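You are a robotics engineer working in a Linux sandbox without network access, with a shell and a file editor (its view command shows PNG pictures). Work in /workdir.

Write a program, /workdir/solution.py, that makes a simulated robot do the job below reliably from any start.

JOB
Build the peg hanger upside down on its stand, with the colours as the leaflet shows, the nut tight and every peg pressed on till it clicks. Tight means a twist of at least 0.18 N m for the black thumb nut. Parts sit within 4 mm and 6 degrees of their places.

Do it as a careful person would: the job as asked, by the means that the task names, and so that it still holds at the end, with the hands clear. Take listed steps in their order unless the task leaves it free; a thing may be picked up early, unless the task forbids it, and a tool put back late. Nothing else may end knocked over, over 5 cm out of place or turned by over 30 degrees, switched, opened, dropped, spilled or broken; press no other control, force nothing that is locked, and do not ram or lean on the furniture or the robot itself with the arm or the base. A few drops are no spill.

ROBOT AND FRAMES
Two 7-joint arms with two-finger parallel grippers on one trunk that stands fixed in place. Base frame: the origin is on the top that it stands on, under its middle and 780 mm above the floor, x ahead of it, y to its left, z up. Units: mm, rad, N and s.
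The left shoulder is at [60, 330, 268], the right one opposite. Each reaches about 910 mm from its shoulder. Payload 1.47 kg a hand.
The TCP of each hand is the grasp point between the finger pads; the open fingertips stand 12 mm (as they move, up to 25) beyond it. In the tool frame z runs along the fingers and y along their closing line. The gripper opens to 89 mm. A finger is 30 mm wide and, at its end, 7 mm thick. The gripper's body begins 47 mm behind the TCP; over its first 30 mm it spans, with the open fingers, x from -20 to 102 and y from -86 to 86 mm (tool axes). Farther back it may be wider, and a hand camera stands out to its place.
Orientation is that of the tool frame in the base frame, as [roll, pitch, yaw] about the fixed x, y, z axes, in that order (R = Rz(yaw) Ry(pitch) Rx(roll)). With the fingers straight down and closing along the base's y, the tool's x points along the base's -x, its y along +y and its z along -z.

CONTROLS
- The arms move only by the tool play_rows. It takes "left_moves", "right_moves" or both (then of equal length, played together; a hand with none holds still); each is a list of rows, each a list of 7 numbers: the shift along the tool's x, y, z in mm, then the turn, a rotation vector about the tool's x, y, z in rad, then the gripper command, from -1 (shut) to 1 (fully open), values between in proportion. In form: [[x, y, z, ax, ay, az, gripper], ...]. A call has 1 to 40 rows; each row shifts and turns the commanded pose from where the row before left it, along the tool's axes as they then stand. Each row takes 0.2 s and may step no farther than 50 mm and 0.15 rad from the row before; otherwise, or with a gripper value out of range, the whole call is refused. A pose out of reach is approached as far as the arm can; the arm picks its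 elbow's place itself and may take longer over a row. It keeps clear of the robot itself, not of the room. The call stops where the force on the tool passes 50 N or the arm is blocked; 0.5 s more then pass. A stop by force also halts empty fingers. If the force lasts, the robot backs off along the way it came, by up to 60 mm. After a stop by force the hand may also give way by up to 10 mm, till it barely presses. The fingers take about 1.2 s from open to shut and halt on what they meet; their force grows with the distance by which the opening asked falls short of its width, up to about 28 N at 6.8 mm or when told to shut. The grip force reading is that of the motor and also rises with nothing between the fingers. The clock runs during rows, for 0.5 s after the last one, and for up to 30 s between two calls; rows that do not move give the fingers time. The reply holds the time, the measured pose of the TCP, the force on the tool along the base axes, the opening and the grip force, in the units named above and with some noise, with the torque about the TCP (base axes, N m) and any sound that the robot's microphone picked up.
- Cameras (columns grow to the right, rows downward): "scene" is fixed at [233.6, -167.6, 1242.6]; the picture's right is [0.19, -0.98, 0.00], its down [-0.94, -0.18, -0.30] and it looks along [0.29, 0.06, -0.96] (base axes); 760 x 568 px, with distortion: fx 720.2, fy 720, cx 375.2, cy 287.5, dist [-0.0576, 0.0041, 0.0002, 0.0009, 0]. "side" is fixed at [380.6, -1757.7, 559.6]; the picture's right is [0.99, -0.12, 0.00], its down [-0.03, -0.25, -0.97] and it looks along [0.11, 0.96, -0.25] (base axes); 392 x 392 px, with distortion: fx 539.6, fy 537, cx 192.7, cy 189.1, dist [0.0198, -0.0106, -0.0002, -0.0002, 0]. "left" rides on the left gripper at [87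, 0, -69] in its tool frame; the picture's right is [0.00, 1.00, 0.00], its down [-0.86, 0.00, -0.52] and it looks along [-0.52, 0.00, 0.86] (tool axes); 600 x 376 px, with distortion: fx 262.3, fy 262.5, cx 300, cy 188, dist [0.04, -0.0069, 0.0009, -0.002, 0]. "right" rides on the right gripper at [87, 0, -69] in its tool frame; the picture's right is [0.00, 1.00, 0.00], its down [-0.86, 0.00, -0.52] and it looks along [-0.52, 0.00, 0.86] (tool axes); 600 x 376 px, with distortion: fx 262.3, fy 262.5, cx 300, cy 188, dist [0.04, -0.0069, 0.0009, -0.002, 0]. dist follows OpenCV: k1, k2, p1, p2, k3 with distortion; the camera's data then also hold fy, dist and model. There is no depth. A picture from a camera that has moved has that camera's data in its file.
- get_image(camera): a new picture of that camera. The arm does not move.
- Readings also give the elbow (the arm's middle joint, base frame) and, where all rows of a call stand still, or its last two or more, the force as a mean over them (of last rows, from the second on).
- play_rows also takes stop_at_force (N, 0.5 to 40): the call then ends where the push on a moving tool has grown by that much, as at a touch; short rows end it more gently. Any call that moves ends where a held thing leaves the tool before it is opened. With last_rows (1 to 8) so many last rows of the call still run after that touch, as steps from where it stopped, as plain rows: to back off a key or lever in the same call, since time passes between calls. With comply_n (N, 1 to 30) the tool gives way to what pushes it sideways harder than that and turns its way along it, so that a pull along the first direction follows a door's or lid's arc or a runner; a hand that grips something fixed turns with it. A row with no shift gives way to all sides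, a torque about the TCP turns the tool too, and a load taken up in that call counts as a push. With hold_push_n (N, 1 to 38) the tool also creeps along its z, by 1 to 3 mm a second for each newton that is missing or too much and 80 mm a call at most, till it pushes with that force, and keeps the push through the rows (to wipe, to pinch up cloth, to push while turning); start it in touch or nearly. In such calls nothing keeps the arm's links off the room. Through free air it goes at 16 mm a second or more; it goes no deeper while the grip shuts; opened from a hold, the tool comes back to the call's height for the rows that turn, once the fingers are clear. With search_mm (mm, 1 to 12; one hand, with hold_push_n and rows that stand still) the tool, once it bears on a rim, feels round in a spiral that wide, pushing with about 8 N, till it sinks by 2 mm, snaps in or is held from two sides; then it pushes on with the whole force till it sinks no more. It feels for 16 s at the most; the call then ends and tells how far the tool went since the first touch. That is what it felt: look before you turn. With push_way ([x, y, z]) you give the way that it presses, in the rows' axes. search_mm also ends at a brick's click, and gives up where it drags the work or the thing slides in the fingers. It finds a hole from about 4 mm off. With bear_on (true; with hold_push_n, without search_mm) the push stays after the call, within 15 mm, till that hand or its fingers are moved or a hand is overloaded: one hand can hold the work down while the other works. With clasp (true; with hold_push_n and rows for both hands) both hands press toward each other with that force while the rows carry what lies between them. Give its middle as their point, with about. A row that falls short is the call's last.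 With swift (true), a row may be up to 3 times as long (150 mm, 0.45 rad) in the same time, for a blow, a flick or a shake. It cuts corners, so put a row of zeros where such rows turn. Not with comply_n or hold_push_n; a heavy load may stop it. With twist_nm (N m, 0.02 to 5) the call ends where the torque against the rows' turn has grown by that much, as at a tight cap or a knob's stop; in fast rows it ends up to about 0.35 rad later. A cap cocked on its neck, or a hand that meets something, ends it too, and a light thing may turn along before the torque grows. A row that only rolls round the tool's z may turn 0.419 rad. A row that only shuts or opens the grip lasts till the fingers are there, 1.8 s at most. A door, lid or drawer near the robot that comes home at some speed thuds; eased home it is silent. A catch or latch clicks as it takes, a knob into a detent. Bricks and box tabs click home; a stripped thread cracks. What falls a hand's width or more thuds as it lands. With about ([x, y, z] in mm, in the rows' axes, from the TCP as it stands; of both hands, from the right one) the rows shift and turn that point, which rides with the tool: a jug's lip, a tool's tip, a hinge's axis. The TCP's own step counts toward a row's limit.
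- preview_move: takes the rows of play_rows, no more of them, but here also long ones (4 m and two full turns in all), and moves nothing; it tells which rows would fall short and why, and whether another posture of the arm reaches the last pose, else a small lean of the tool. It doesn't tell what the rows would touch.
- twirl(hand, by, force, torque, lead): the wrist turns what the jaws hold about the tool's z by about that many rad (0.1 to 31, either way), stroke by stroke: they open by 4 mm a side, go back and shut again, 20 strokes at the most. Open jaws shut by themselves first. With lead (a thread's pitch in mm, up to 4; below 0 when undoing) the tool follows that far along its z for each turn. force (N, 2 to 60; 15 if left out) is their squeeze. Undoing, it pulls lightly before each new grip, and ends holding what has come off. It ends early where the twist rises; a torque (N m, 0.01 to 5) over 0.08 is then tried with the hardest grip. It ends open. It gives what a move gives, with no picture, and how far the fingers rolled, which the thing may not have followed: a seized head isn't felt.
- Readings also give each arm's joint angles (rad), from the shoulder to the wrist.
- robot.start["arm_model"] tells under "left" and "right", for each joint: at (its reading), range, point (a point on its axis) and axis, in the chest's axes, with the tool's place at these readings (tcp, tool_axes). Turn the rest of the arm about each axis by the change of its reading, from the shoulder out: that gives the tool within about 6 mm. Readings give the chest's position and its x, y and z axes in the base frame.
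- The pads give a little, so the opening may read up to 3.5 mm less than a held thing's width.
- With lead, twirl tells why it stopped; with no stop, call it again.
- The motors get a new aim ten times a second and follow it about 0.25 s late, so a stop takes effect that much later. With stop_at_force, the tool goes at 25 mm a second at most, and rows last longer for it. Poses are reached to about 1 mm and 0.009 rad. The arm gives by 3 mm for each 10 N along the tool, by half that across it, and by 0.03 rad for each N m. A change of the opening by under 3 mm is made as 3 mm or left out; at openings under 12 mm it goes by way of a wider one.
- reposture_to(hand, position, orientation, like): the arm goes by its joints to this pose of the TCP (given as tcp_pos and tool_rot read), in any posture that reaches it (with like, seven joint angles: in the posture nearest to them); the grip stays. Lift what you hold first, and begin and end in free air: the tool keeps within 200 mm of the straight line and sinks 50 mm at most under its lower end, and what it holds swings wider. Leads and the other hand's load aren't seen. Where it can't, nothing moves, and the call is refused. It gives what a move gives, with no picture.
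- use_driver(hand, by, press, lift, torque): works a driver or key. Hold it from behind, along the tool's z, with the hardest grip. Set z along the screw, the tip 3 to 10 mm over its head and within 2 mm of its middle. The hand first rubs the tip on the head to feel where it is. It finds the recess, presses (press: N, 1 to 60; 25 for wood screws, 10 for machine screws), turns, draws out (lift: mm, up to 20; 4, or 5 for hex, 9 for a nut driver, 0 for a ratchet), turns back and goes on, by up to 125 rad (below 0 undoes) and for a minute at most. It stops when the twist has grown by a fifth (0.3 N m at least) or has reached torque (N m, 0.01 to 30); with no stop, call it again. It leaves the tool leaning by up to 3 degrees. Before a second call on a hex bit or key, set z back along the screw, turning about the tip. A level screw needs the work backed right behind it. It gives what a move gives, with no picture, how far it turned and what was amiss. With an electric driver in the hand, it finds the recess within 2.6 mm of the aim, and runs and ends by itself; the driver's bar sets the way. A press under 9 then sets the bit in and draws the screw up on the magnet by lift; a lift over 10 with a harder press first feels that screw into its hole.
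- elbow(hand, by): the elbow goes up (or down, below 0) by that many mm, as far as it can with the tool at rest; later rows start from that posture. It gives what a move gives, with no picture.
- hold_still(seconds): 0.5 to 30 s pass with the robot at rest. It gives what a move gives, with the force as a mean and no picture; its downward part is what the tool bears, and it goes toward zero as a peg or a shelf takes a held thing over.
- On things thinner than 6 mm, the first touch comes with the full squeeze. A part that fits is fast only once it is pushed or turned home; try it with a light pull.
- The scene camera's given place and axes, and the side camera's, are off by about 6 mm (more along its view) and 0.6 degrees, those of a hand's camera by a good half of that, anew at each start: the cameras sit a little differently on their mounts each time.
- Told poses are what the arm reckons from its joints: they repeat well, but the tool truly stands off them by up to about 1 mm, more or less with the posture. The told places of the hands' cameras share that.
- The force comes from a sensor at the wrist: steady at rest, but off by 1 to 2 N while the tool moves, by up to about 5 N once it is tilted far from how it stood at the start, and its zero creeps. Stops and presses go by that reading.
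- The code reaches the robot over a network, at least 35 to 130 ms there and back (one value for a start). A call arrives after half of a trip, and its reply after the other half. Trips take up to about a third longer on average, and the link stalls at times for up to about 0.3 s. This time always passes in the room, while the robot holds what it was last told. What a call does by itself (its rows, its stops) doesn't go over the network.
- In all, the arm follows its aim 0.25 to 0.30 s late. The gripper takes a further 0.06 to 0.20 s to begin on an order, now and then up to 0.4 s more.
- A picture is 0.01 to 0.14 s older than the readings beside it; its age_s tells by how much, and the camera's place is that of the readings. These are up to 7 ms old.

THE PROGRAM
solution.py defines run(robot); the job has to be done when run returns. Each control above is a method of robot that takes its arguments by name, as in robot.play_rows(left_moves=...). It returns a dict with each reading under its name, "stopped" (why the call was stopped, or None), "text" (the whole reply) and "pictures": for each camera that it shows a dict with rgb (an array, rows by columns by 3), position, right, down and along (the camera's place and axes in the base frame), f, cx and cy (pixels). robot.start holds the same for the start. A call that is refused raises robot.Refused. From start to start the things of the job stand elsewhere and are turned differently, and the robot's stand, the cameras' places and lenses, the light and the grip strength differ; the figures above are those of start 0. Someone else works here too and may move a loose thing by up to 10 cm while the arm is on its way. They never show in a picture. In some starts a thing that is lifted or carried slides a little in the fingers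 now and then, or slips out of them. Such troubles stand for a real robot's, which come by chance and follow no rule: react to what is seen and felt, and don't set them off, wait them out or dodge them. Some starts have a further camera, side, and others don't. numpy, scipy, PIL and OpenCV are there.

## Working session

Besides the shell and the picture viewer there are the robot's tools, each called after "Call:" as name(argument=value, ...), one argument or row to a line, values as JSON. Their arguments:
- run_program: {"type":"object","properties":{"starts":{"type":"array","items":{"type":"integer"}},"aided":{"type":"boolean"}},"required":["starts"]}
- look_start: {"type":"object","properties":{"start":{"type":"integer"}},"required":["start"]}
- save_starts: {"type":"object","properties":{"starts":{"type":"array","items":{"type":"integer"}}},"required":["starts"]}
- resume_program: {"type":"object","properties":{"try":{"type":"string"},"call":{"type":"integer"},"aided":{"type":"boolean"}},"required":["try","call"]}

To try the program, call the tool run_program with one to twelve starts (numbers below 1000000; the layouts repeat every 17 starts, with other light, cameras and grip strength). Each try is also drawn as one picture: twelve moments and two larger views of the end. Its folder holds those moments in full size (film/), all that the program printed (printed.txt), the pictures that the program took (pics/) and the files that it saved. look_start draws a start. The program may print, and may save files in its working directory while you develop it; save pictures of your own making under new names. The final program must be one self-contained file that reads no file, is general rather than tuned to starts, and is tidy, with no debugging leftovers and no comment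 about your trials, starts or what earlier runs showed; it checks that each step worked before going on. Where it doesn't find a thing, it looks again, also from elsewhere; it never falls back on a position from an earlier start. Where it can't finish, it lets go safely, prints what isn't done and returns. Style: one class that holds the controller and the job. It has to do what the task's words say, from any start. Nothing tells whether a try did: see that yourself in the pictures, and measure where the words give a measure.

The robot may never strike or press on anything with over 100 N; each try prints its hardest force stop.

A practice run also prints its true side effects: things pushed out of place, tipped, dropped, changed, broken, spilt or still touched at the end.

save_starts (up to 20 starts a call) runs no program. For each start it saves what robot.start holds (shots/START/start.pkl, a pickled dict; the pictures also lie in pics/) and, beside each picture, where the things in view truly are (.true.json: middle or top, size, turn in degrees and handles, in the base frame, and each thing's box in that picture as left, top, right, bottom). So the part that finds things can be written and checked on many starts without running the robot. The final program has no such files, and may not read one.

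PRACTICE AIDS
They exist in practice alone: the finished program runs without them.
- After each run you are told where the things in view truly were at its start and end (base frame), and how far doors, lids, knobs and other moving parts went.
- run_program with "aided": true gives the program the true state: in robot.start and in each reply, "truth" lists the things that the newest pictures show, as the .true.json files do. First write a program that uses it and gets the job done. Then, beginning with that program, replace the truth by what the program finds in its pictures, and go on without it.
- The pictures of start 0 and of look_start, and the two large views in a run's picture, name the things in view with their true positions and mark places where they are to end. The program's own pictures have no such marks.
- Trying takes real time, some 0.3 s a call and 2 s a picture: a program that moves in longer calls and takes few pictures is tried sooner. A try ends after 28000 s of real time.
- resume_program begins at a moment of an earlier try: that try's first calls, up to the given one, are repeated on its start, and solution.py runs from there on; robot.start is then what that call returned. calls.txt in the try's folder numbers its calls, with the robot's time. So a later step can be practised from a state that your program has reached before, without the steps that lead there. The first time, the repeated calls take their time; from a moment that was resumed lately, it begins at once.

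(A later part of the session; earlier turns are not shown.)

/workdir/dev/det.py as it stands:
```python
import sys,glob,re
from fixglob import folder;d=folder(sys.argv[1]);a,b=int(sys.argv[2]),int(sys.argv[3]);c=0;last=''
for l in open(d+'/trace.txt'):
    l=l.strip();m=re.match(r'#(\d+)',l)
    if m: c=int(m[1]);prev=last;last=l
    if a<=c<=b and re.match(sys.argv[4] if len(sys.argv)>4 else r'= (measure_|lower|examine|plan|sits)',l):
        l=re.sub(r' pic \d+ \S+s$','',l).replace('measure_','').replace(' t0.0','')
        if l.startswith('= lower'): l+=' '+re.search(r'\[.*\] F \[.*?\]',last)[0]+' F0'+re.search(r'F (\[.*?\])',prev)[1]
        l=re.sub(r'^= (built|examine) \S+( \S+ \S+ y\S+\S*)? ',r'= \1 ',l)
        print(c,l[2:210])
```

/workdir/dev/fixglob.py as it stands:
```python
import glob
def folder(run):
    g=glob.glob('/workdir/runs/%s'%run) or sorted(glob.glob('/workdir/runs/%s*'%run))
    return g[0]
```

```bash
cd /workdir/dev; python det.py 024_start16 414 575 '= (examine|plan|lower|release|measure_grip|feel)|preview|= find|#.*(thud|reach)' | sed 's/yellow//g; s/ ([^)]*posture.*//' | awk '/^[0-9]+ eview/{n++; if(n>1) {next}} !/^[0-9]+ eview/{if(n>1)print "  ..." n " previews"; n=0} {print}' | cut -c1-200
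```

```text
415 examine -> None 
415 find  -> None P(670.4 18.2 8.7 y20.0)s0.85 TRUE [653.0, 7.0, 16.0] y-154.0 t91 d[-17.4 -11.2 -22.7]
415 plan P(670.4 18.2 8.7 y20.0)s0.85 -> grasp(c5 o26 T(-2.4 0.0 59.9 y-0.0 p10 r-0)) 
418 examine -> None 
418 find  -> None P(653.6 9.8 8.5 y27.7)s0.75 TRUE [653.0, 7.0, 16.0] y-154.0 t91 d[ -0.6  -2.8 -22.5]
418 plan P(653.6 9.8 8.5 y27.7)s0.75 -> grasp(c0 o26 T(-0.0 -0.0 60.1 y0.0 p0 r-0)) 
421 examine -> None 
421 find  -> None P(666.8 15.8 8.8 y-65.5 t107.2)s0.80 TRUE [653.0, 7.0, 16.0] y-154.0 t91 d[12.   3.7 16. ]
421 plan P(666.8 15.8 8.8 y-65.5 t107.2)s0.80 -> None 
421 plan P(666.8 15.8 8.8 y-65.5 t107.2)s0.80 -> None 
423 plan P(666.8 15.8 8.8 y-65.5 t107.2)s0.80 -> None 
423 plan P(666.8 15.8 8.8 y-65.5 t107.2)s0.80 -> None 
424 find  -> None 
426 find  -> None 
428 find  -> None 
430 find  -> None 
432 find  -> None 
435 find  -> None 
438 find  -> None P(678.7 20.5 18.4 y-59.7 t83.9)s0.95 TRUE [653.0, 7.0, 16.0] y-154.0 t91 d[-0.3  2.2 -5.6]
438 plan P(678.7 20.5 18.4 y-59.7 t83.9)s0.95 -> None 
438 plan P(678.7 20.5 18.4 y-59.7 t83.9)s0.95 -> grasp(c216 o21 P(-0.0 24.2 33.3 y90.0 t96.3)) 
441 examine -> P(680.3 21.5 14.6 y-63.7 t90.0)s0.72 TRUE [653.0, 7.0, 16.0] y-154.0 t91 d[-0.4 -1.2  1.4]
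441 examine -> P(680.1 22.0 14.6 y-63.3 t90.0)s0.68 TRUE [653.0, 7.0, 16.0] y-154.0 t91 d[-0.3 -1.5  1.4]
441 plan P(680.1 22.0 14.6 y-63.3 t90.0)s0.95 -> None 
441 plan P(680.1 22.0 14.6 y-63.3 t90.0)s0.95 -> grasp(c208 o21 P(-0.0 22.7 35.0 y-90.0 t90.0)) 
444 examine -> P(680.3 21.2 14.5 y-63.6 t90.0)s0.70 TRUE [653.0, 7.0, 16.0] y-154.0 t91 d[-0.4 -0.9  1.5]
454 grip . -> None 0.48 n21 0.47 n20 slid [-0.5 -0.   0.6] now P(468.9 -231.4 78.7 y-63.5 t90.0)TRUE [442.0, -246.0, 81.0] y-153.0 t91 d[-0.1 -1.2  2.3]
460 lower P(469.2 -230.7 14.6 y-63.9 t90.0) -> -0.20  [438.4, -245.9, 37.5] F [1.0, -0.1, -0.5] F0[0.9, 0.2, -0.8]
463 release -> P(469.7 -230.6 14.3 y-64.1 t89.8)s0.95 
463 plan P(469.7 -230.6 14.3 y-64.1 t89.8)s0.95 -> grasp(c82 o28 T(-0.0 23.8 48.0 y90.0 p-44 r-0)) 
465 examine -> None 
465 find  -> None 
465 eview:  row 3, 4, 5 (row 3: joint 6, 7 at its end (1 is at the shoulder); short by 11.0 mm and 0.244 rad; another posture of the
467 find  -> None 
467 eview:  row 6, 7, 8 (row 6: joint 6, 7 at its end (1 is at the shoulder); short by 7.0 mm and 0.14 rad; another posture of the ar
469 find  -> None 
469 eview:  row 6, 7, 8 (row 6: joint 6, 7 at its end (1 is at the shoulder); short by 20.0 mm and 0.209 rad; another posture of the
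471 find  -> None P(415.9 -257.9 14.8 y116.5 t90.0)s0.73 TRUE [442.0, -245.0, 16.0] y-154.0 t91 d[-0.8 -0.5  1.2]
471 plan P(415.9 -257.9 14.8 y116.5 t90.0)s0.73 -> None 
471 plan P(415.9 -257.9 14.8 y116.5 t90.0)s0.73 -> grasp(c180 o28 P(0.0 20.7 42.0 y-89.9 t90.0)) 
474 examine -> P(416.6 -257.7 16.3 y116.7 t104.5)s0.79 TRUE [442.0, -245.0, 16.0] y-154.0 t91 d[-0.9  0.2  7.2]
474 examine -> P(415.9 -258.0 14.8 y116.6 t90.0)s0.76 TRUE [442.0, -245.0, 16.0] y-154.0 t91 d[-0.7 -0.5  1.2]
484 grip . -> None 0.44 n8 0.44 n8 slid [-0.9 -0.   0.8] now P(440.9 -248.8 79.1 y-18.4 t89.8)TRUE [432.0, -277.0, 81.0] y87.0 t91 d[0.6 0.3 1.8]
490 lower P(441.8 -249.1 14.6 y-18.6 t90.0) -> 0.21  [429.0, -288.6, 35.6] F [1.1, 0.1, -0.4] F0[1.1, 0.1, -0.7]
493 release -> P(442.7 -249.1 14.8 y-18.9 t89.9)s0.73 
493 eview:  row 7, 8, 9, 10 (row 7: joint 2, 7 at its end (1 is at the shoulder); short by 4.0 mm and 0.157 rad; another posture of t
  ...23 previews
493 plan P(442.7 -249.1 14.8 y-18.9 t89.9)s0.73 -> None 
493 eview:  row 7, 8, 9, 10 (row 7: joint 6, 7 at its end (1 is at the shoulder); short by 2.0 mm and 0.07 rad; another posture of th
  ...23 previews
493 plan P(442.7 -249.1 14.8 y-18.9 t89.9)s0.73 -> grasp(c180 o28 P(-0.0 20.7 42.0 y-90.0 t90.1)) 
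495 examine -> P(443.4 -248.6 14.6 y-19.2 t90.0)s0.86 TRUE [433.0, -277.0, 16.0] y71.0 t91 d[-0.5 -0.   1.4]
503 eview:  row 8, 9, 10, 11 (row 8: joint 6, 7 at its end (1 is at the shoulder); short by 3.0 mm and 0.367 rad; another posture of
505 grip . -> None 0.30 n6 0.37 n7 slid [-0.7 -0.   0.7] now P(418.3 -271.6 79.7 y-19.4 t90.0)TRUE [409.0, -300.0, 81.0] y70.0 t91 d[ 0.6 -0.1  1.3]
511 lower P(419.2 -271.7 14.6 y-19.4 t90.0) -> -0.19  [405.1, -310.7, 35.5] F [1.1, -0.1, -0.2] F0[1.1, 0.2, -0.7]
514 release -> P(419.0 -271.2 14.5 y-19.4 t90.0)s0.73 
514 eview:  row 7, 8, 9, 10 (row 7: joint 2, 7 at its end (1 is at the shoulder); short by 4.0 mm and 0.175 rad; another posture of t
  ...23 previews
514 plan P(419.0 -271.2 14.5 y-19.4 t90.0)s0.73 -> None 
514 eview:  row 7, 8, 9, 10 (row 7: joint 6, 7 at its end (1 is at the shoulder); short by 2.0 mm and 0.087 rad; another posture of t
  ...24 previews
514 plan P(419.0 -271.2 14.5 y-19.4 t90.0)s0.73 -> grasp(c180 o28 P(0.0 20.7 42.0 y90.0 t90.0)) 
516 examine -> P(420.1 -271.7 14.5 y-20.3 t90.0)s0.78 TRUE [409.0, -300.0, 16.0] y70.0 t91 d[-0.7 -0.2  1.5]
524 eview:  row 8, 9, 10, 11 (row 8: joint 6, 7 at its end (1 is at the shoulder); short by 3.0 mm and 0.332 rad; another posture of
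526 grip . -> None 0.32 n6 0.47 n9 slid [-0.8 -0.   0.3] now P(389.5 -309.6 79.4 y159.1 t89.9)TRUE [400.0, -282.0, 81.0] y-105.0 t92 d[-0.2 -0.5  1.6]
532 lower P(390.9 -309.5 14.6 y159.5 t90.0) -> 0.10  [405.9, -270.6, 35.5] F [1.1, 0.2, -0.7] F0[1.0, 0.1, -0.8]
535 release -> P(391.2 -310.0 15.0 y159.5 t90.3)s0.73 
535 plan P(391.2 -310.0 15.0 y159.5 t90.3)s0.73 -> grasp(c77 o28 T(-0.0 24.8 42.9 y90.0 p-56 r0)) 
537 examine -> P(391.1 -310.4 14.6 y159.5 t90.0)s0.65 TRUE [401.0, -282.0, 16.0] y-110.0 t91 d[-0.6  0.3  1.4]
547 grip . -> None 0.52 n17 0.55 n18 slid [ 0.4  0.  -0.2] now P(564.7 -88.0 151.6 y178.8 t0.1)TRUE [565.0, -90.0, 182.0] y-91.0 t179 d[ 0.3 -1.9  0.4]
553 lower P(565.3 -38.9 100.7 y179.2) -> 8.15  [564.7, -63.6, 152.3] F [1.0, 0.1, 0.1] F0[0.9, 0.2, -0.7]
554 feel_in -> 8.10 
564 64 play_ t1266 r [568.5, -66.5, 143.7] F [0.8, 0.1, -0.8] w 24.0 j5 2.6 j7 -1.13 heard: thud
566 release -> P(569.1 -41.6 100.7 y178.9 t0.7)s0.73 
570 70 play_ t1278 r [485.8, -31.3, 219.0] F [0.7, 0.2, -0.7] w 88.8 j5 2.1 j7 -3.06 right hand out of reach, approached as far as the arm can: row 19 (row 19: joint 6, 7 at its end (1 is at the shoul
572 72 play_ t1281 r [484.5, -31.4, 218.8] F [0.7, 0.2, -1.1] w 88.8 j5 2.1 j7 -3.07 right hand out of reach, approached as far as the arm can: row 3 (row 3: joint 6, 7 at its end (1 is at the shoulde
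574 74 play_ t1283 r [483.7, -31.5, 217.9] F [1.0, 0.2, -0.7] w 88.8 j5 2.1 j7 -3.07 right hand out of reach, approached as far as the arm can: row 3 (row 3: joint 6, 7 at its end (1 is at the shoulde
```

```bash
cd /workdir/dev; ls; wc -l a_head.py b_see.py c_move.py d_job.py z_debug.py y_inject.py; cat build.sh; cat a_head.py
```

```text
a_head.py
a_head_v3.py
a_head_v4.py
b_see.py
b_see_v3.py
b_see_v4.py
ba.py
base.py
build.sh
c_move.py
c_move_v3.py
c_move_v4.py
cal_all.py
cams4.pkl
clr.py
colours.pkl
core.py
crops.py
d_job.py
d_job_v3.py
d_job_v4.py
data.py
det.py
draw.py
e1.py
ed.py
elb.py
fix.pkl
fixglob.py
inhand.py
inpeg.py
kin.py
leaf.py
mk.py
mounts.pkl
o1.txt
o2.txt
off.py
p.sh
p_feel.py
p_hub.py
p_nut.py
p_play.py
plan_test.py
rl.py
sm.py
t1.py
t2.py
t3.py
t6.py
t7.py
t8.py
t9.py
tr.sh
util.py
v1.py
y_inject.py
yaws.py
z_debug.py
z_debug_v4.py
  349 a_head.py
  404 b_see.py
  265 c_move.py
  437 d_job.py
   92 z_debug.py
   26 y_inject.py
 1573 total
#!/bin/bash
cd /workdir/dev; cat a_head.py b_see.py c_move.py d_job.py > ../solution.py
[ "$1" = final ] || cat z_debug.py >> ../solution.py
[ "$1" = inject ] && { echo "_SEED=${2:-0}"; cat y_inject.py; } >> ../solution.py
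python -m py_compile ../solution.py && wc -l ../solution.py
"""Builds the peg hanger upside down on its stand, with one hand and its camera at a time.

Poses are 4 x 4 matrices in the base frame; lengths are in mm, angles in rad, forces in N.
Each part is a few convex shapes whose outlines are fitted to the edges in the pictures,
and a few boxes that keep the hand clear of it.
"""
import heapq
import itertools
from types import SimpleNamespace

import cv2
import numpy as np
from scipy.spatial.transform import Rotation

X, Y, Z = np.eye(3)
DEGREE = np.pi / 180
QUARTER = np.pi / 2
inverse, norm = np.linalg.inv, np.linalg.norm


def frame(position=(0, 0, 0), turn=(0, 0, 0)):
    """A pose from a position and a rotation vector."""
    pose = np.eye(4)
    pose[:3, :3] = cv2.Rodrigues(np.array(turn, float))[0]
    pose[:3, 3] = position
    return pose


def spin(angle):
    return frame(turn=angle * Z)


def shifted(pose, shift):
    return frame(shift) @ pose


def carry(pose, points):
    return np.asarray(points, float) @ pose[:3, :3].T + pose[:3, 3]


def turn_of(pose):
    return Rotation.from_matrix(pose[:3, :3]).as_rotvec()


def apart(first, second):
    return norm(first[:3, 3] - second[:3, 3])


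def unit(vectors):
    return vectors / (norm(vectors, axis=-1, keepdims=True) + 1e-12)


def ramp(value, low, high):
    return np.clip((value - low) / (high - low), 0, 1)


def heading(vector):
    return np.arctan2(vector[1], vector[0])


def wrap(angle, period=2 * np.pi):
    return (angle + period / 2) % period - period / 2


def pointing_down(yaw, lean=(0, 0, 0)):
    """A tool with its x toward yaw, leaning by a rotation vector in its own axes."""
    return spin(yaw) @ frame(turn=np.pi * X) @ frame(turn=lean)


def yaw_and_lean(tool):
    lean = -unit(np.cross(Z, -tool[2, :3])) * np.arccos(np.clip(-tool[2, 2], -1, 1))
    return heading((tool @ frame(turn=-lean))[:, 0]), lean


def backed(tool, distance, rise=0.0):
    return shifted(tool @ frame(-distance * Z), rise * Z)


def rows_through(poses, opening, step=45.0, turn_step=0.14):
    """Rows that lead in straight lines from the first pose through the others."""
    rows = []
    for start, end in zip(poses, poses[1:]):
        change = inverse(start) @ end
        count = int(max(apart(start, end) / step, norm(turn_of(change)) / turn_step)) + 1
        shift, turn = change[:3, 3] / count, turn_of(change) / count
        rows += [[*carry(frame(turn=-k * turn), shift), *turn, 2 * opening / FULL_OPENING - 1] for k in range(count)]
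    return np.round(rows, 6).tolist()


def without(things, thing):
    return [other for other in things if other is not thing]


def cheapest(options, *extras):
    """The option with the least cost, and that cost; an extra cost is worked out only where it matters."""
    queue = sorted((option.cost, index, 0) for index, option in enumerate(options))
    while queue and queue[0][0] < np.inf:
        cost, index, stage = heapq.heappop(queue)
        if stage == len(extras):
            return options[index], cost
        heapq.heappush(queue, (cost + extras[stage](options[index]), index, stage + 1))
    return None, np.inf


def block(xs, ys, zs, yaw=0.0):
    """The corners of a box."""
    return carry(spin(yaw), list(itertools.product(xs, ys, zs)))


def drum(radius, zs, x=0.0, y=0.0):
    """Points on the rims of an upright cylinder."""
    angles = np.linspace(0, 2 * np.pi, 48, endpoint=False)
    return np.array([(x + radius * np.cos(a), y + radius * np.sin(a), z) for z in zs for a in angles])


def drum_blocks(radius, zs):
    return [block((-radius, radius), (-0.42 * radius, 0.42 * radius), zs, k * QUARTER / 2) for k in range(4)]


def solids(blocks):
    """Boxes as their centres, unit axes and half sizes."""
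    corners = np.reshape(blocks, (-1, 8, 3))
    edges = corners[:, [4, 2, 1]] - corners[:, :1]
    return corners.mean(1), unit(edges), norm(edges, axis=2) / 2


def gap(first, second):
    """A lower bound of the distance between two sets of boxes, below 0 where they overlap."""
    (centre_a, axes_a, half_a), (centre_b, axes_b, half_b) = solids(first), solids(second)
    near = norm(centre_a[:, None] - centre_b, axis=2) - norm(half_a, axis=1)[:, None] - norm(half_b, axis=1)
    a, b = np.nonzero(near < 50)
    crossed = np.cross(axes_a[a, :, None], axes_b[b, None]).reshape(-1, 9, 3)
    ways = np.concatenate([axes_a[a], axes_b[b], unit(crossed + 1e-6 * axes_a[a, :1])], axis=1)
    spans = np.concatenate([axes_a[a] * half_a[a, :, None], axes_b[b] * half_b[b, :, None]], axis=1)
    between = abs(ways @ (centre_b[b] - centre_a[a])[..., None])[..., 0]
    return (between - abs(ways @ spans.transpose(0, 2, 1)).sum(2)).max(1).min(initial=50.0)


def hidden(eye, points, blocks, margin=1.5):
    """Which points lie behind one of the boxes, seen from the eye."""
    result, rays = np.zeros(len(points), bool), (points - eye).T
    for centre, axes, half in zip(*solids(blocks)):
        start, way = (axes @ (eye - centre))[:, None], axes @ rays + 1e-9
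        first, second = ((side * (half[:, None] + margin) - start) / way for side in (-1, 1))
        enter, leave = np.minimum(first, second).max(0), np.maximum(first, second).min(0)
        result |= (enter < leave) & (enter < 1) & (leave > 0)
    return result


def fingertip(opening):
    """How far the fingers stand beyond the TCP."""
    return np.interp(opening, (0, 14, 26, 40, 60, 66, 89), (24.3, 25.2, 25.0, 24.2, 21.2, 19.5, 12.2))


def finger_blocks(opening, tip=None):
    tip, inner = tip or fingertip(opening), opening / 2
    knuckle = np.interp(opening, (0, 26, 40, 66, 89), (50, 61, 67, 76, 83))
    back = np.interp(opening, (0, 26, 40, 66, 89), (38, 43, 48, 56, 66))
    root = fingertip(opening)
    return [block(xs, (side * inner, side * outer), zs) for side in (-1, 1) for xs, outer, zs in (
        ((-15, 15), inner + 7, (root - 11, tip)),
        ((-15, 15), inner + 13, (root - 38, tip - 11)),
        ((-15, 15), inner + 18, (-80, tip - 36)),
        ((-9, 9), (inner + 22 + knuckle) / 2, (-80, root - 48)),
        ((-9, 9), knuckle, (-120, 12 - back)))]


def greyness(red, blue, far, near):
    return ramp(np.hypot(red + 0.17, blue - 0.33), far, near)


def share_of_peak(values):
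    return values / (values.max(1, keepdims=True) + 0.03)


# How much a pixel belongs to a colour, from its log ratios red/green and blue/green and its
# log brightness, each taken against the board's wood. The last three compare along a line.
COLOURS = {
    'wood': lambda r, b, v: ramp(np.hypot(r, 0.7 * b), 0.16, 0.07),
    'green': lambda r, b, v: ramp(-r - 0.7 * np.maximum(b, 0), 0.1, 0.5),
    'yellow': lambda r, b, v: ramp(-b, 0.1, 0.5),
    'blue': lambda r, b, v: ramp(b, 0.42, 0.65),
    'red': lambda r, b, v: ramp(r, 0.4, 0.7),
    'brown': lambda r, b, v: ramp(4 * r - 0.6 * v, 0.1, 1.0),
    'pale': lambda r, b, v: ramp(v + np.minimum(r, 0), -0.4, 0.3),
    'paper': lambda r, b, v: ramp(np.hypot(r + 0.12, b - 0.23), 0.2, 0.07) * ramp(v, -0.6, -0.2),
    'grey': lambda r, b, v: greyness(r, b, 0.34, 0.06),
    'plain grey': lambda r, b, v: greyness(r, b, 0.18, 0.07) * ramp(v, -0.9, -0.55),
    'black': lambda r, b, v: np.maximum(greyness(r, b, 0.2, 0.04), ramp(v, -0.8, -1.4)),
    'lit grey': lambda r, b, v: share_of_peak(greyness(r, b, 0.34, 0.06) * np.exp(v)),
    'light': lambda r, b, v: ramp(v - v.max(1, keepdims=True), -0.5, 0),
    'dark': lambda r, b, v: ramp(v - v.min(1, keepdims=True), 0.7, 0),
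}

# The hand's body, its rear box, the camera with its strut, and the wrist, in the tool frame.
HAND = [block((-23, 31), (-51, 51), (-150, -45)), block((-58, 0), (-21, 21), (-150, -80)),
        block((72, 110), (-14, 14), (-150, -62)), block((0, 80), (-14, 14), (-150, -88)),
        block((-45, 45), (-45, 45), (-300, -120))]
# The arm's span to its wrist; the wrist lies this far behind the TCP and this far aside.
ARM_SPAN, WRIST_BEHIND, WRIST_ASIDE = 632, 247, 76
# The arm's two links, and the forearm's housing, whose axis rises over the line from the wrist to the elbow.
UPPER_ARM, LOWER_ARM, FOREARM_KINK = 298, 351, 12.7 * DEGREE
FOREARM = drum_blocks(80, (-20, 190))
# Where a hand waits, counted from its shoulder with y outward.
REST = np.array([300, 250, 140])
FULL_OPENING, HOVER, LOOKOUT, SEATED, PRESS_LIMIT = 89, 65, 60, 2.6, 39
# The twist, in N m, that the nut is run down with, and the twist that it then has to bear.
NUT_TORQUE, PROOF_TORQUE = 0.25, 0.22
# Where a part is tried on its seat, one try after the other.
NUDGES = [(0, 0), (0, 0.8), (0, -0.8), (1.2, 0), (-1.2, 0), (0, 1.7), (0, -1.7), (2.4, 0), (-2.4, 0)]
PITCHES = np.radians([0, 10, -10, 20, -20, 28, -30, 34, 40, 46, 55])
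STEEP = np.cos(57 * DEGREE)
# How much wider than the part the fingers open, how much higher and farther aside they stay, and what that costs.
FINGER_SETTINGS = ((14, 0, 0, 0), (7, 0, 0, 8), (7, 3, 0, 16), (7, 5, 0, 24), (7, 2, 7, 28), (7, 2, -7, 28))

# The stand's frame lies in the middle of the hub's plate, with its x along the board.
STAND_HEIGHT, BOARD_THICKNESS = 80, 9
BOARD_X, BOARD_Y = (-370, 370), (-180, 140)
STAND = [block((-40, 40), (-40, 40), (-STAND_HEIGHT, -8))] + [
    block((108, 128), (-14, 14), (-STAND_HEIGHT, 0), (k + 0.5) * QUARTER) for k in range(4)]
STAND_OUTLINES = [(shape, 'brown') for shape in STAND] + [
    (drum(2.4, (-5, -2), 35.8 * np.cos(a), 35.8 * np.sin(a)), 'pale')
    for a in np.radians([22.5, -22.5, 90, -90, 157.5, -157.5])]

GROUND = [block(BOARD_X, BOARD_Y, (-30, 0)), block((-900, 900), (-900, 900), (-60, -BOARD_THICKNESS))]

# Camera places: x, y, height, and the tool's yaw and pitch in degrees. Those round the stand have their x
# pointing away from the shoulder.
BOARD_VIEWS = [(-200, -40, 320, 0, 10), (200, -20, 300, 0, 25), (-330, -60, 320, -150, 0)]
STAND_VIEWS = [(-40, -60, 320, 0, 10), (-110, 20, 310, 90, 15), (60, -90, 310, -90, 15), (-70, -20, 205, -140, 0),
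               (0, -70, 205, -90, 0), (10, -50, 205, 0, 0), (-30, 0, 240, 0, 30), (-10, 70, 205, 90, 0)]
HANGER_VIEWS = [(0, -110, 280, -90, 0), (0, 110, 280, 90, 0), (110, 0, 280, 0, 0), (-70, 0, 300, 0, 35)]
# The spots that a lost part is looked for from, and the yaws and pitches that the tool may take there.
SEARCH_SPOTS = [(x, y, 0) for x in (-360, -180, 0, 180, 360) for y in (-150, 50)]
SEARCH_HEIGHT, SEARCH_ATTITUDES = 270, [(0, 25), (0, 35), (90, 20), (-90, 20), (0, 10)]

# The hub's frame has its x toward a pin. Heights are those of a part's underside over the plate.
PIN_RADIUS, ARM_HOLE, ARM_STUDS = 21, -59, (-5, 53)
# How far the hub can turn either way in the stand, and how far off the middle it may lie.
HUB_PLAY, SHIFT_LIMIT = 2 * DEGREE, 1.2
# How far an arm's outer stud may lie off its aim before the nut is tightened, and in the end.
LOOSE_LIMIT, FINAL_LIMIT = 2.1, 2.7
DISC_HEIGHT, NUT_HEIGHT, THREAD_START, STEM_HEIGHT, STUD_HEIGHT, THREAD_PITCH = 12, 20, 28, 35, 8, 1.25
ARM_SEATS = [spin(k * QUARTER) @ frame((PIN_RADIUS - ARM_HOLE) * X) for k in range(4)]
HUB = drum_blocks(32, (-8, 5)) + [block((-4, 4), (-4, 4), (0, STEM_HEIGHT + STUD_HEIGHT))]
HUB_RIM = [(drum(32, (-8, 0)), 'green')]
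HUB_OUTLINES = HUB_RIM + [(block((18.5, 29.8), (8 * side, 10 * side), (4.2, 4.21), k * QUARTER), 'light')
                          for k in range(4) for side in (-1, 1)]

# The leaflet's frame lies in the middle of its foot, with its y up the sheet.
LEAFLET_WIDTH, LEAFLET_LENGTH, LEAFLET_SLOPE = 420, 297, 58.4 * DEGREE
SHEET = block((-LEAFLET_WIDTH / 2, LEAFLET_WIDTH / 2), (0, LEAFLET_LENGTH), (-3, 0))
LEAFLET_PROP = carry(frame(turn=-LEAFLET_SLOPE * X), block((-210, 210), (165, 260), (0, 260)))

PEG_COLOURS = ('red', 'yellow', 'blue')
PEG_SHAPE = np.vstack([drum(5.3, (0,))] + [block((-half, half), (-6, 6), (z,))
                                           for half, z in ((7.5, 12), (6.5, 50), (3, 60))])
PEG_PIN = block((-3, 3), (-3, 3), (0, 8))
DIAMETERS = [spin(k * 15 * DEGREE)[:3, 0] for k in range(12)]
UPRIGHT = [np.eye(4)]


def tipped(angle, directions):
    return [spin(2 * np.pi * k / directions) @ frame(turn=angle * DEGREE * Y) for k in range(directions)]


# A part's frame lies in the middle of its underside. Entry is how high over its seat it may first touch.
# A look is the heights where its colour is looked for, a footprint of half length, half width and corner
# radius, and the attitudes that it may have there. A handle is a point, the closing line, the width
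# there, how far the pads may reach beyond the point, and a cost.
PARTS = {
    'arm': SimpleNamespace(
        height=12, entry=9, colour='plain grey', turning=(0.1, 0.2, 0.1),
        looks=[((10,), (67.5, 7, 0), UPRIGHT),
               ((10,), (67.5, 7, 0), [frame(turn=roll * DEGREE * X) for roll in (30, -30, 90, -90)])],
        handles=[((x, 0, 6), Y, 14, 9, abs(x + 15) / 2) for x in (-50, -38, -26, -15, -4, 8, 20, 35, 50)]
        + [((ARM_STUDS[0], 0, 17), line, 4.5, 3.5, 90) for line in DIAMETERS],
        blocks=[block((-67.5, 67.5), (-7, 7), (0, 12))]
        + [block((x - 2.3, x + 2.3), (-2.3, 2.3), (12, 20)) for x in ARM_STUDS],
        rough=[(block((-67.5, 67.5), (-7, 7), (0, 12)), 'grey')],
        fine=[(block((-67.05, 67.05), (-6.55, 6.55), (12, 12.01)), 'lit grey'), (drum(3, (12,), ARM_HOLE), 'dark')]
        + [(drum(2.2, (12, 18), x), 'dark') for x in ARM_STUDS]),
    'disc': SimpleNamespace(
        height=8, entry=STEM_HEIGHT + STUD_HEIGHT - DISC_HEIGHT, colour='green', turning=(0.2, 0.2, 0),
        looks=[((6,), (28, 28, 28), UPRIGHT), ((12,), (26, 26, 26), tipped(25, 4))],
        handles=[(4 * Z, line, 55, 9, 0) for line in DIAMETERS], blocks=drum_blocks(28, (0, 8)),
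        rough=[(drum(27.8, (0, 8)), 'green')], fine=[(drum(27.8, (0, 8)), 'green'), (drum(5.2, (8,)), None)]),
    'nut': SimpleNamespace(
        height=13, entry=STEM_HEIGHT + STUD_HEIGHT - THREAD_START, colour='black', turning=(0.2, 0.2, 0),
        looks=[((8,), (14, 14, 14), UPRIGHT), ((14,), (12, 12, 12), tipped(40, 6) + tipped(90, 6))],
        handles=[(6.5 * Z, line, 28, 14, 0) for line in DIAMETERS], blocks=drum_blocks(14, (0, 13)),
        rough=[(drum(14, (0, 13)), 'black')], fine=[(drum(14, (0, 13)), 'black'), (drum(4.2, (13,)), 'dark')]),
    **{colour: SimpleNamespace(
        height=60, entry=STUD_HEIGHT, colour=colour, turning=(0.2, 0.2, 0.3),
        looks=[((12, 30, 48), (7, 7, 7), UPRIGHT),
               ((8,), (30, 7, 4), [lying @ spin(QUARTER) for lying in tipped(90, 2)])],
        handles=[(46 * Z, Y, 12, 46, 0), (42 * Z, X, 14, 42, 60), (30 * Z, Z, 60, 9, 90)],
        blocks=[block((-7.5, 7.5), (-6.5, 6.5), (0, 60))],
        rough=[(PEG_SHAPE, colour)], fine=[(PEG_SHAPE, colour)]) for colour in PEG_COLOURS},
}


class PegHangerBuilder:
    def __init__(self, robot):
        self.robot, self.reading = robot, robot.start
        self.left, self.right = self.new_hand('left', 1), self.new_hand('right', -1)
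        self.hand = self.left
        self.aim, self.opening = self.tool, self.width
        self.wood = {}
        self.stand = self.hub = self.leaflet = self.held = None
        self.loose, self.built, self.pins, self.failed_grasps = [], [], [], []
        self.needed = {'arm': len(ARM_SEATS), 'disc': 1, 'nut': 1}
        self.tight, self.straight, self.heard = False, False, ''

    def new_hand(self, name, side):
        """What is known of a hand. Its offset makes the poses that it tells agree with the other hand's."""
        start = self.robot.start
        hand = SimpleNamespace(name=name, side=side, offset=np.eye(4), mount_error=np.eye(4),
                               shoulder=np.add(start['arm_model'][name]['point'][0], start['chest position']))
        hand.camera = inverse(self.pose_of(hand)) @ self.told_pose(start['pictures'][name])
        return hand

    def pose_of(self, hand):
        turn = Rotation.from_euler('xyz', self.reading[f'{hand.name}_tool_rot']).as_rotvec()
        return hand.offset @ frame(self.reading[f'{hand.name}_tcp_pos'], turn)

    def read(self, name):
        return self.reading[f'{self.hand.name}_{name}']

    @property
    def tool(self):
        return self.pose_of(self.hand)

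    @property
    def width(self):
        return self.read('grip_width')

    @property
    def force(self):
        return np.array(self.read('ft_force'), float)

    @property
    def clicked(self):
        return 'snap' in self.heard

    @property
    def board(self):
        return self.stand @ frame(-STAND_HEIGHT * Z)
```

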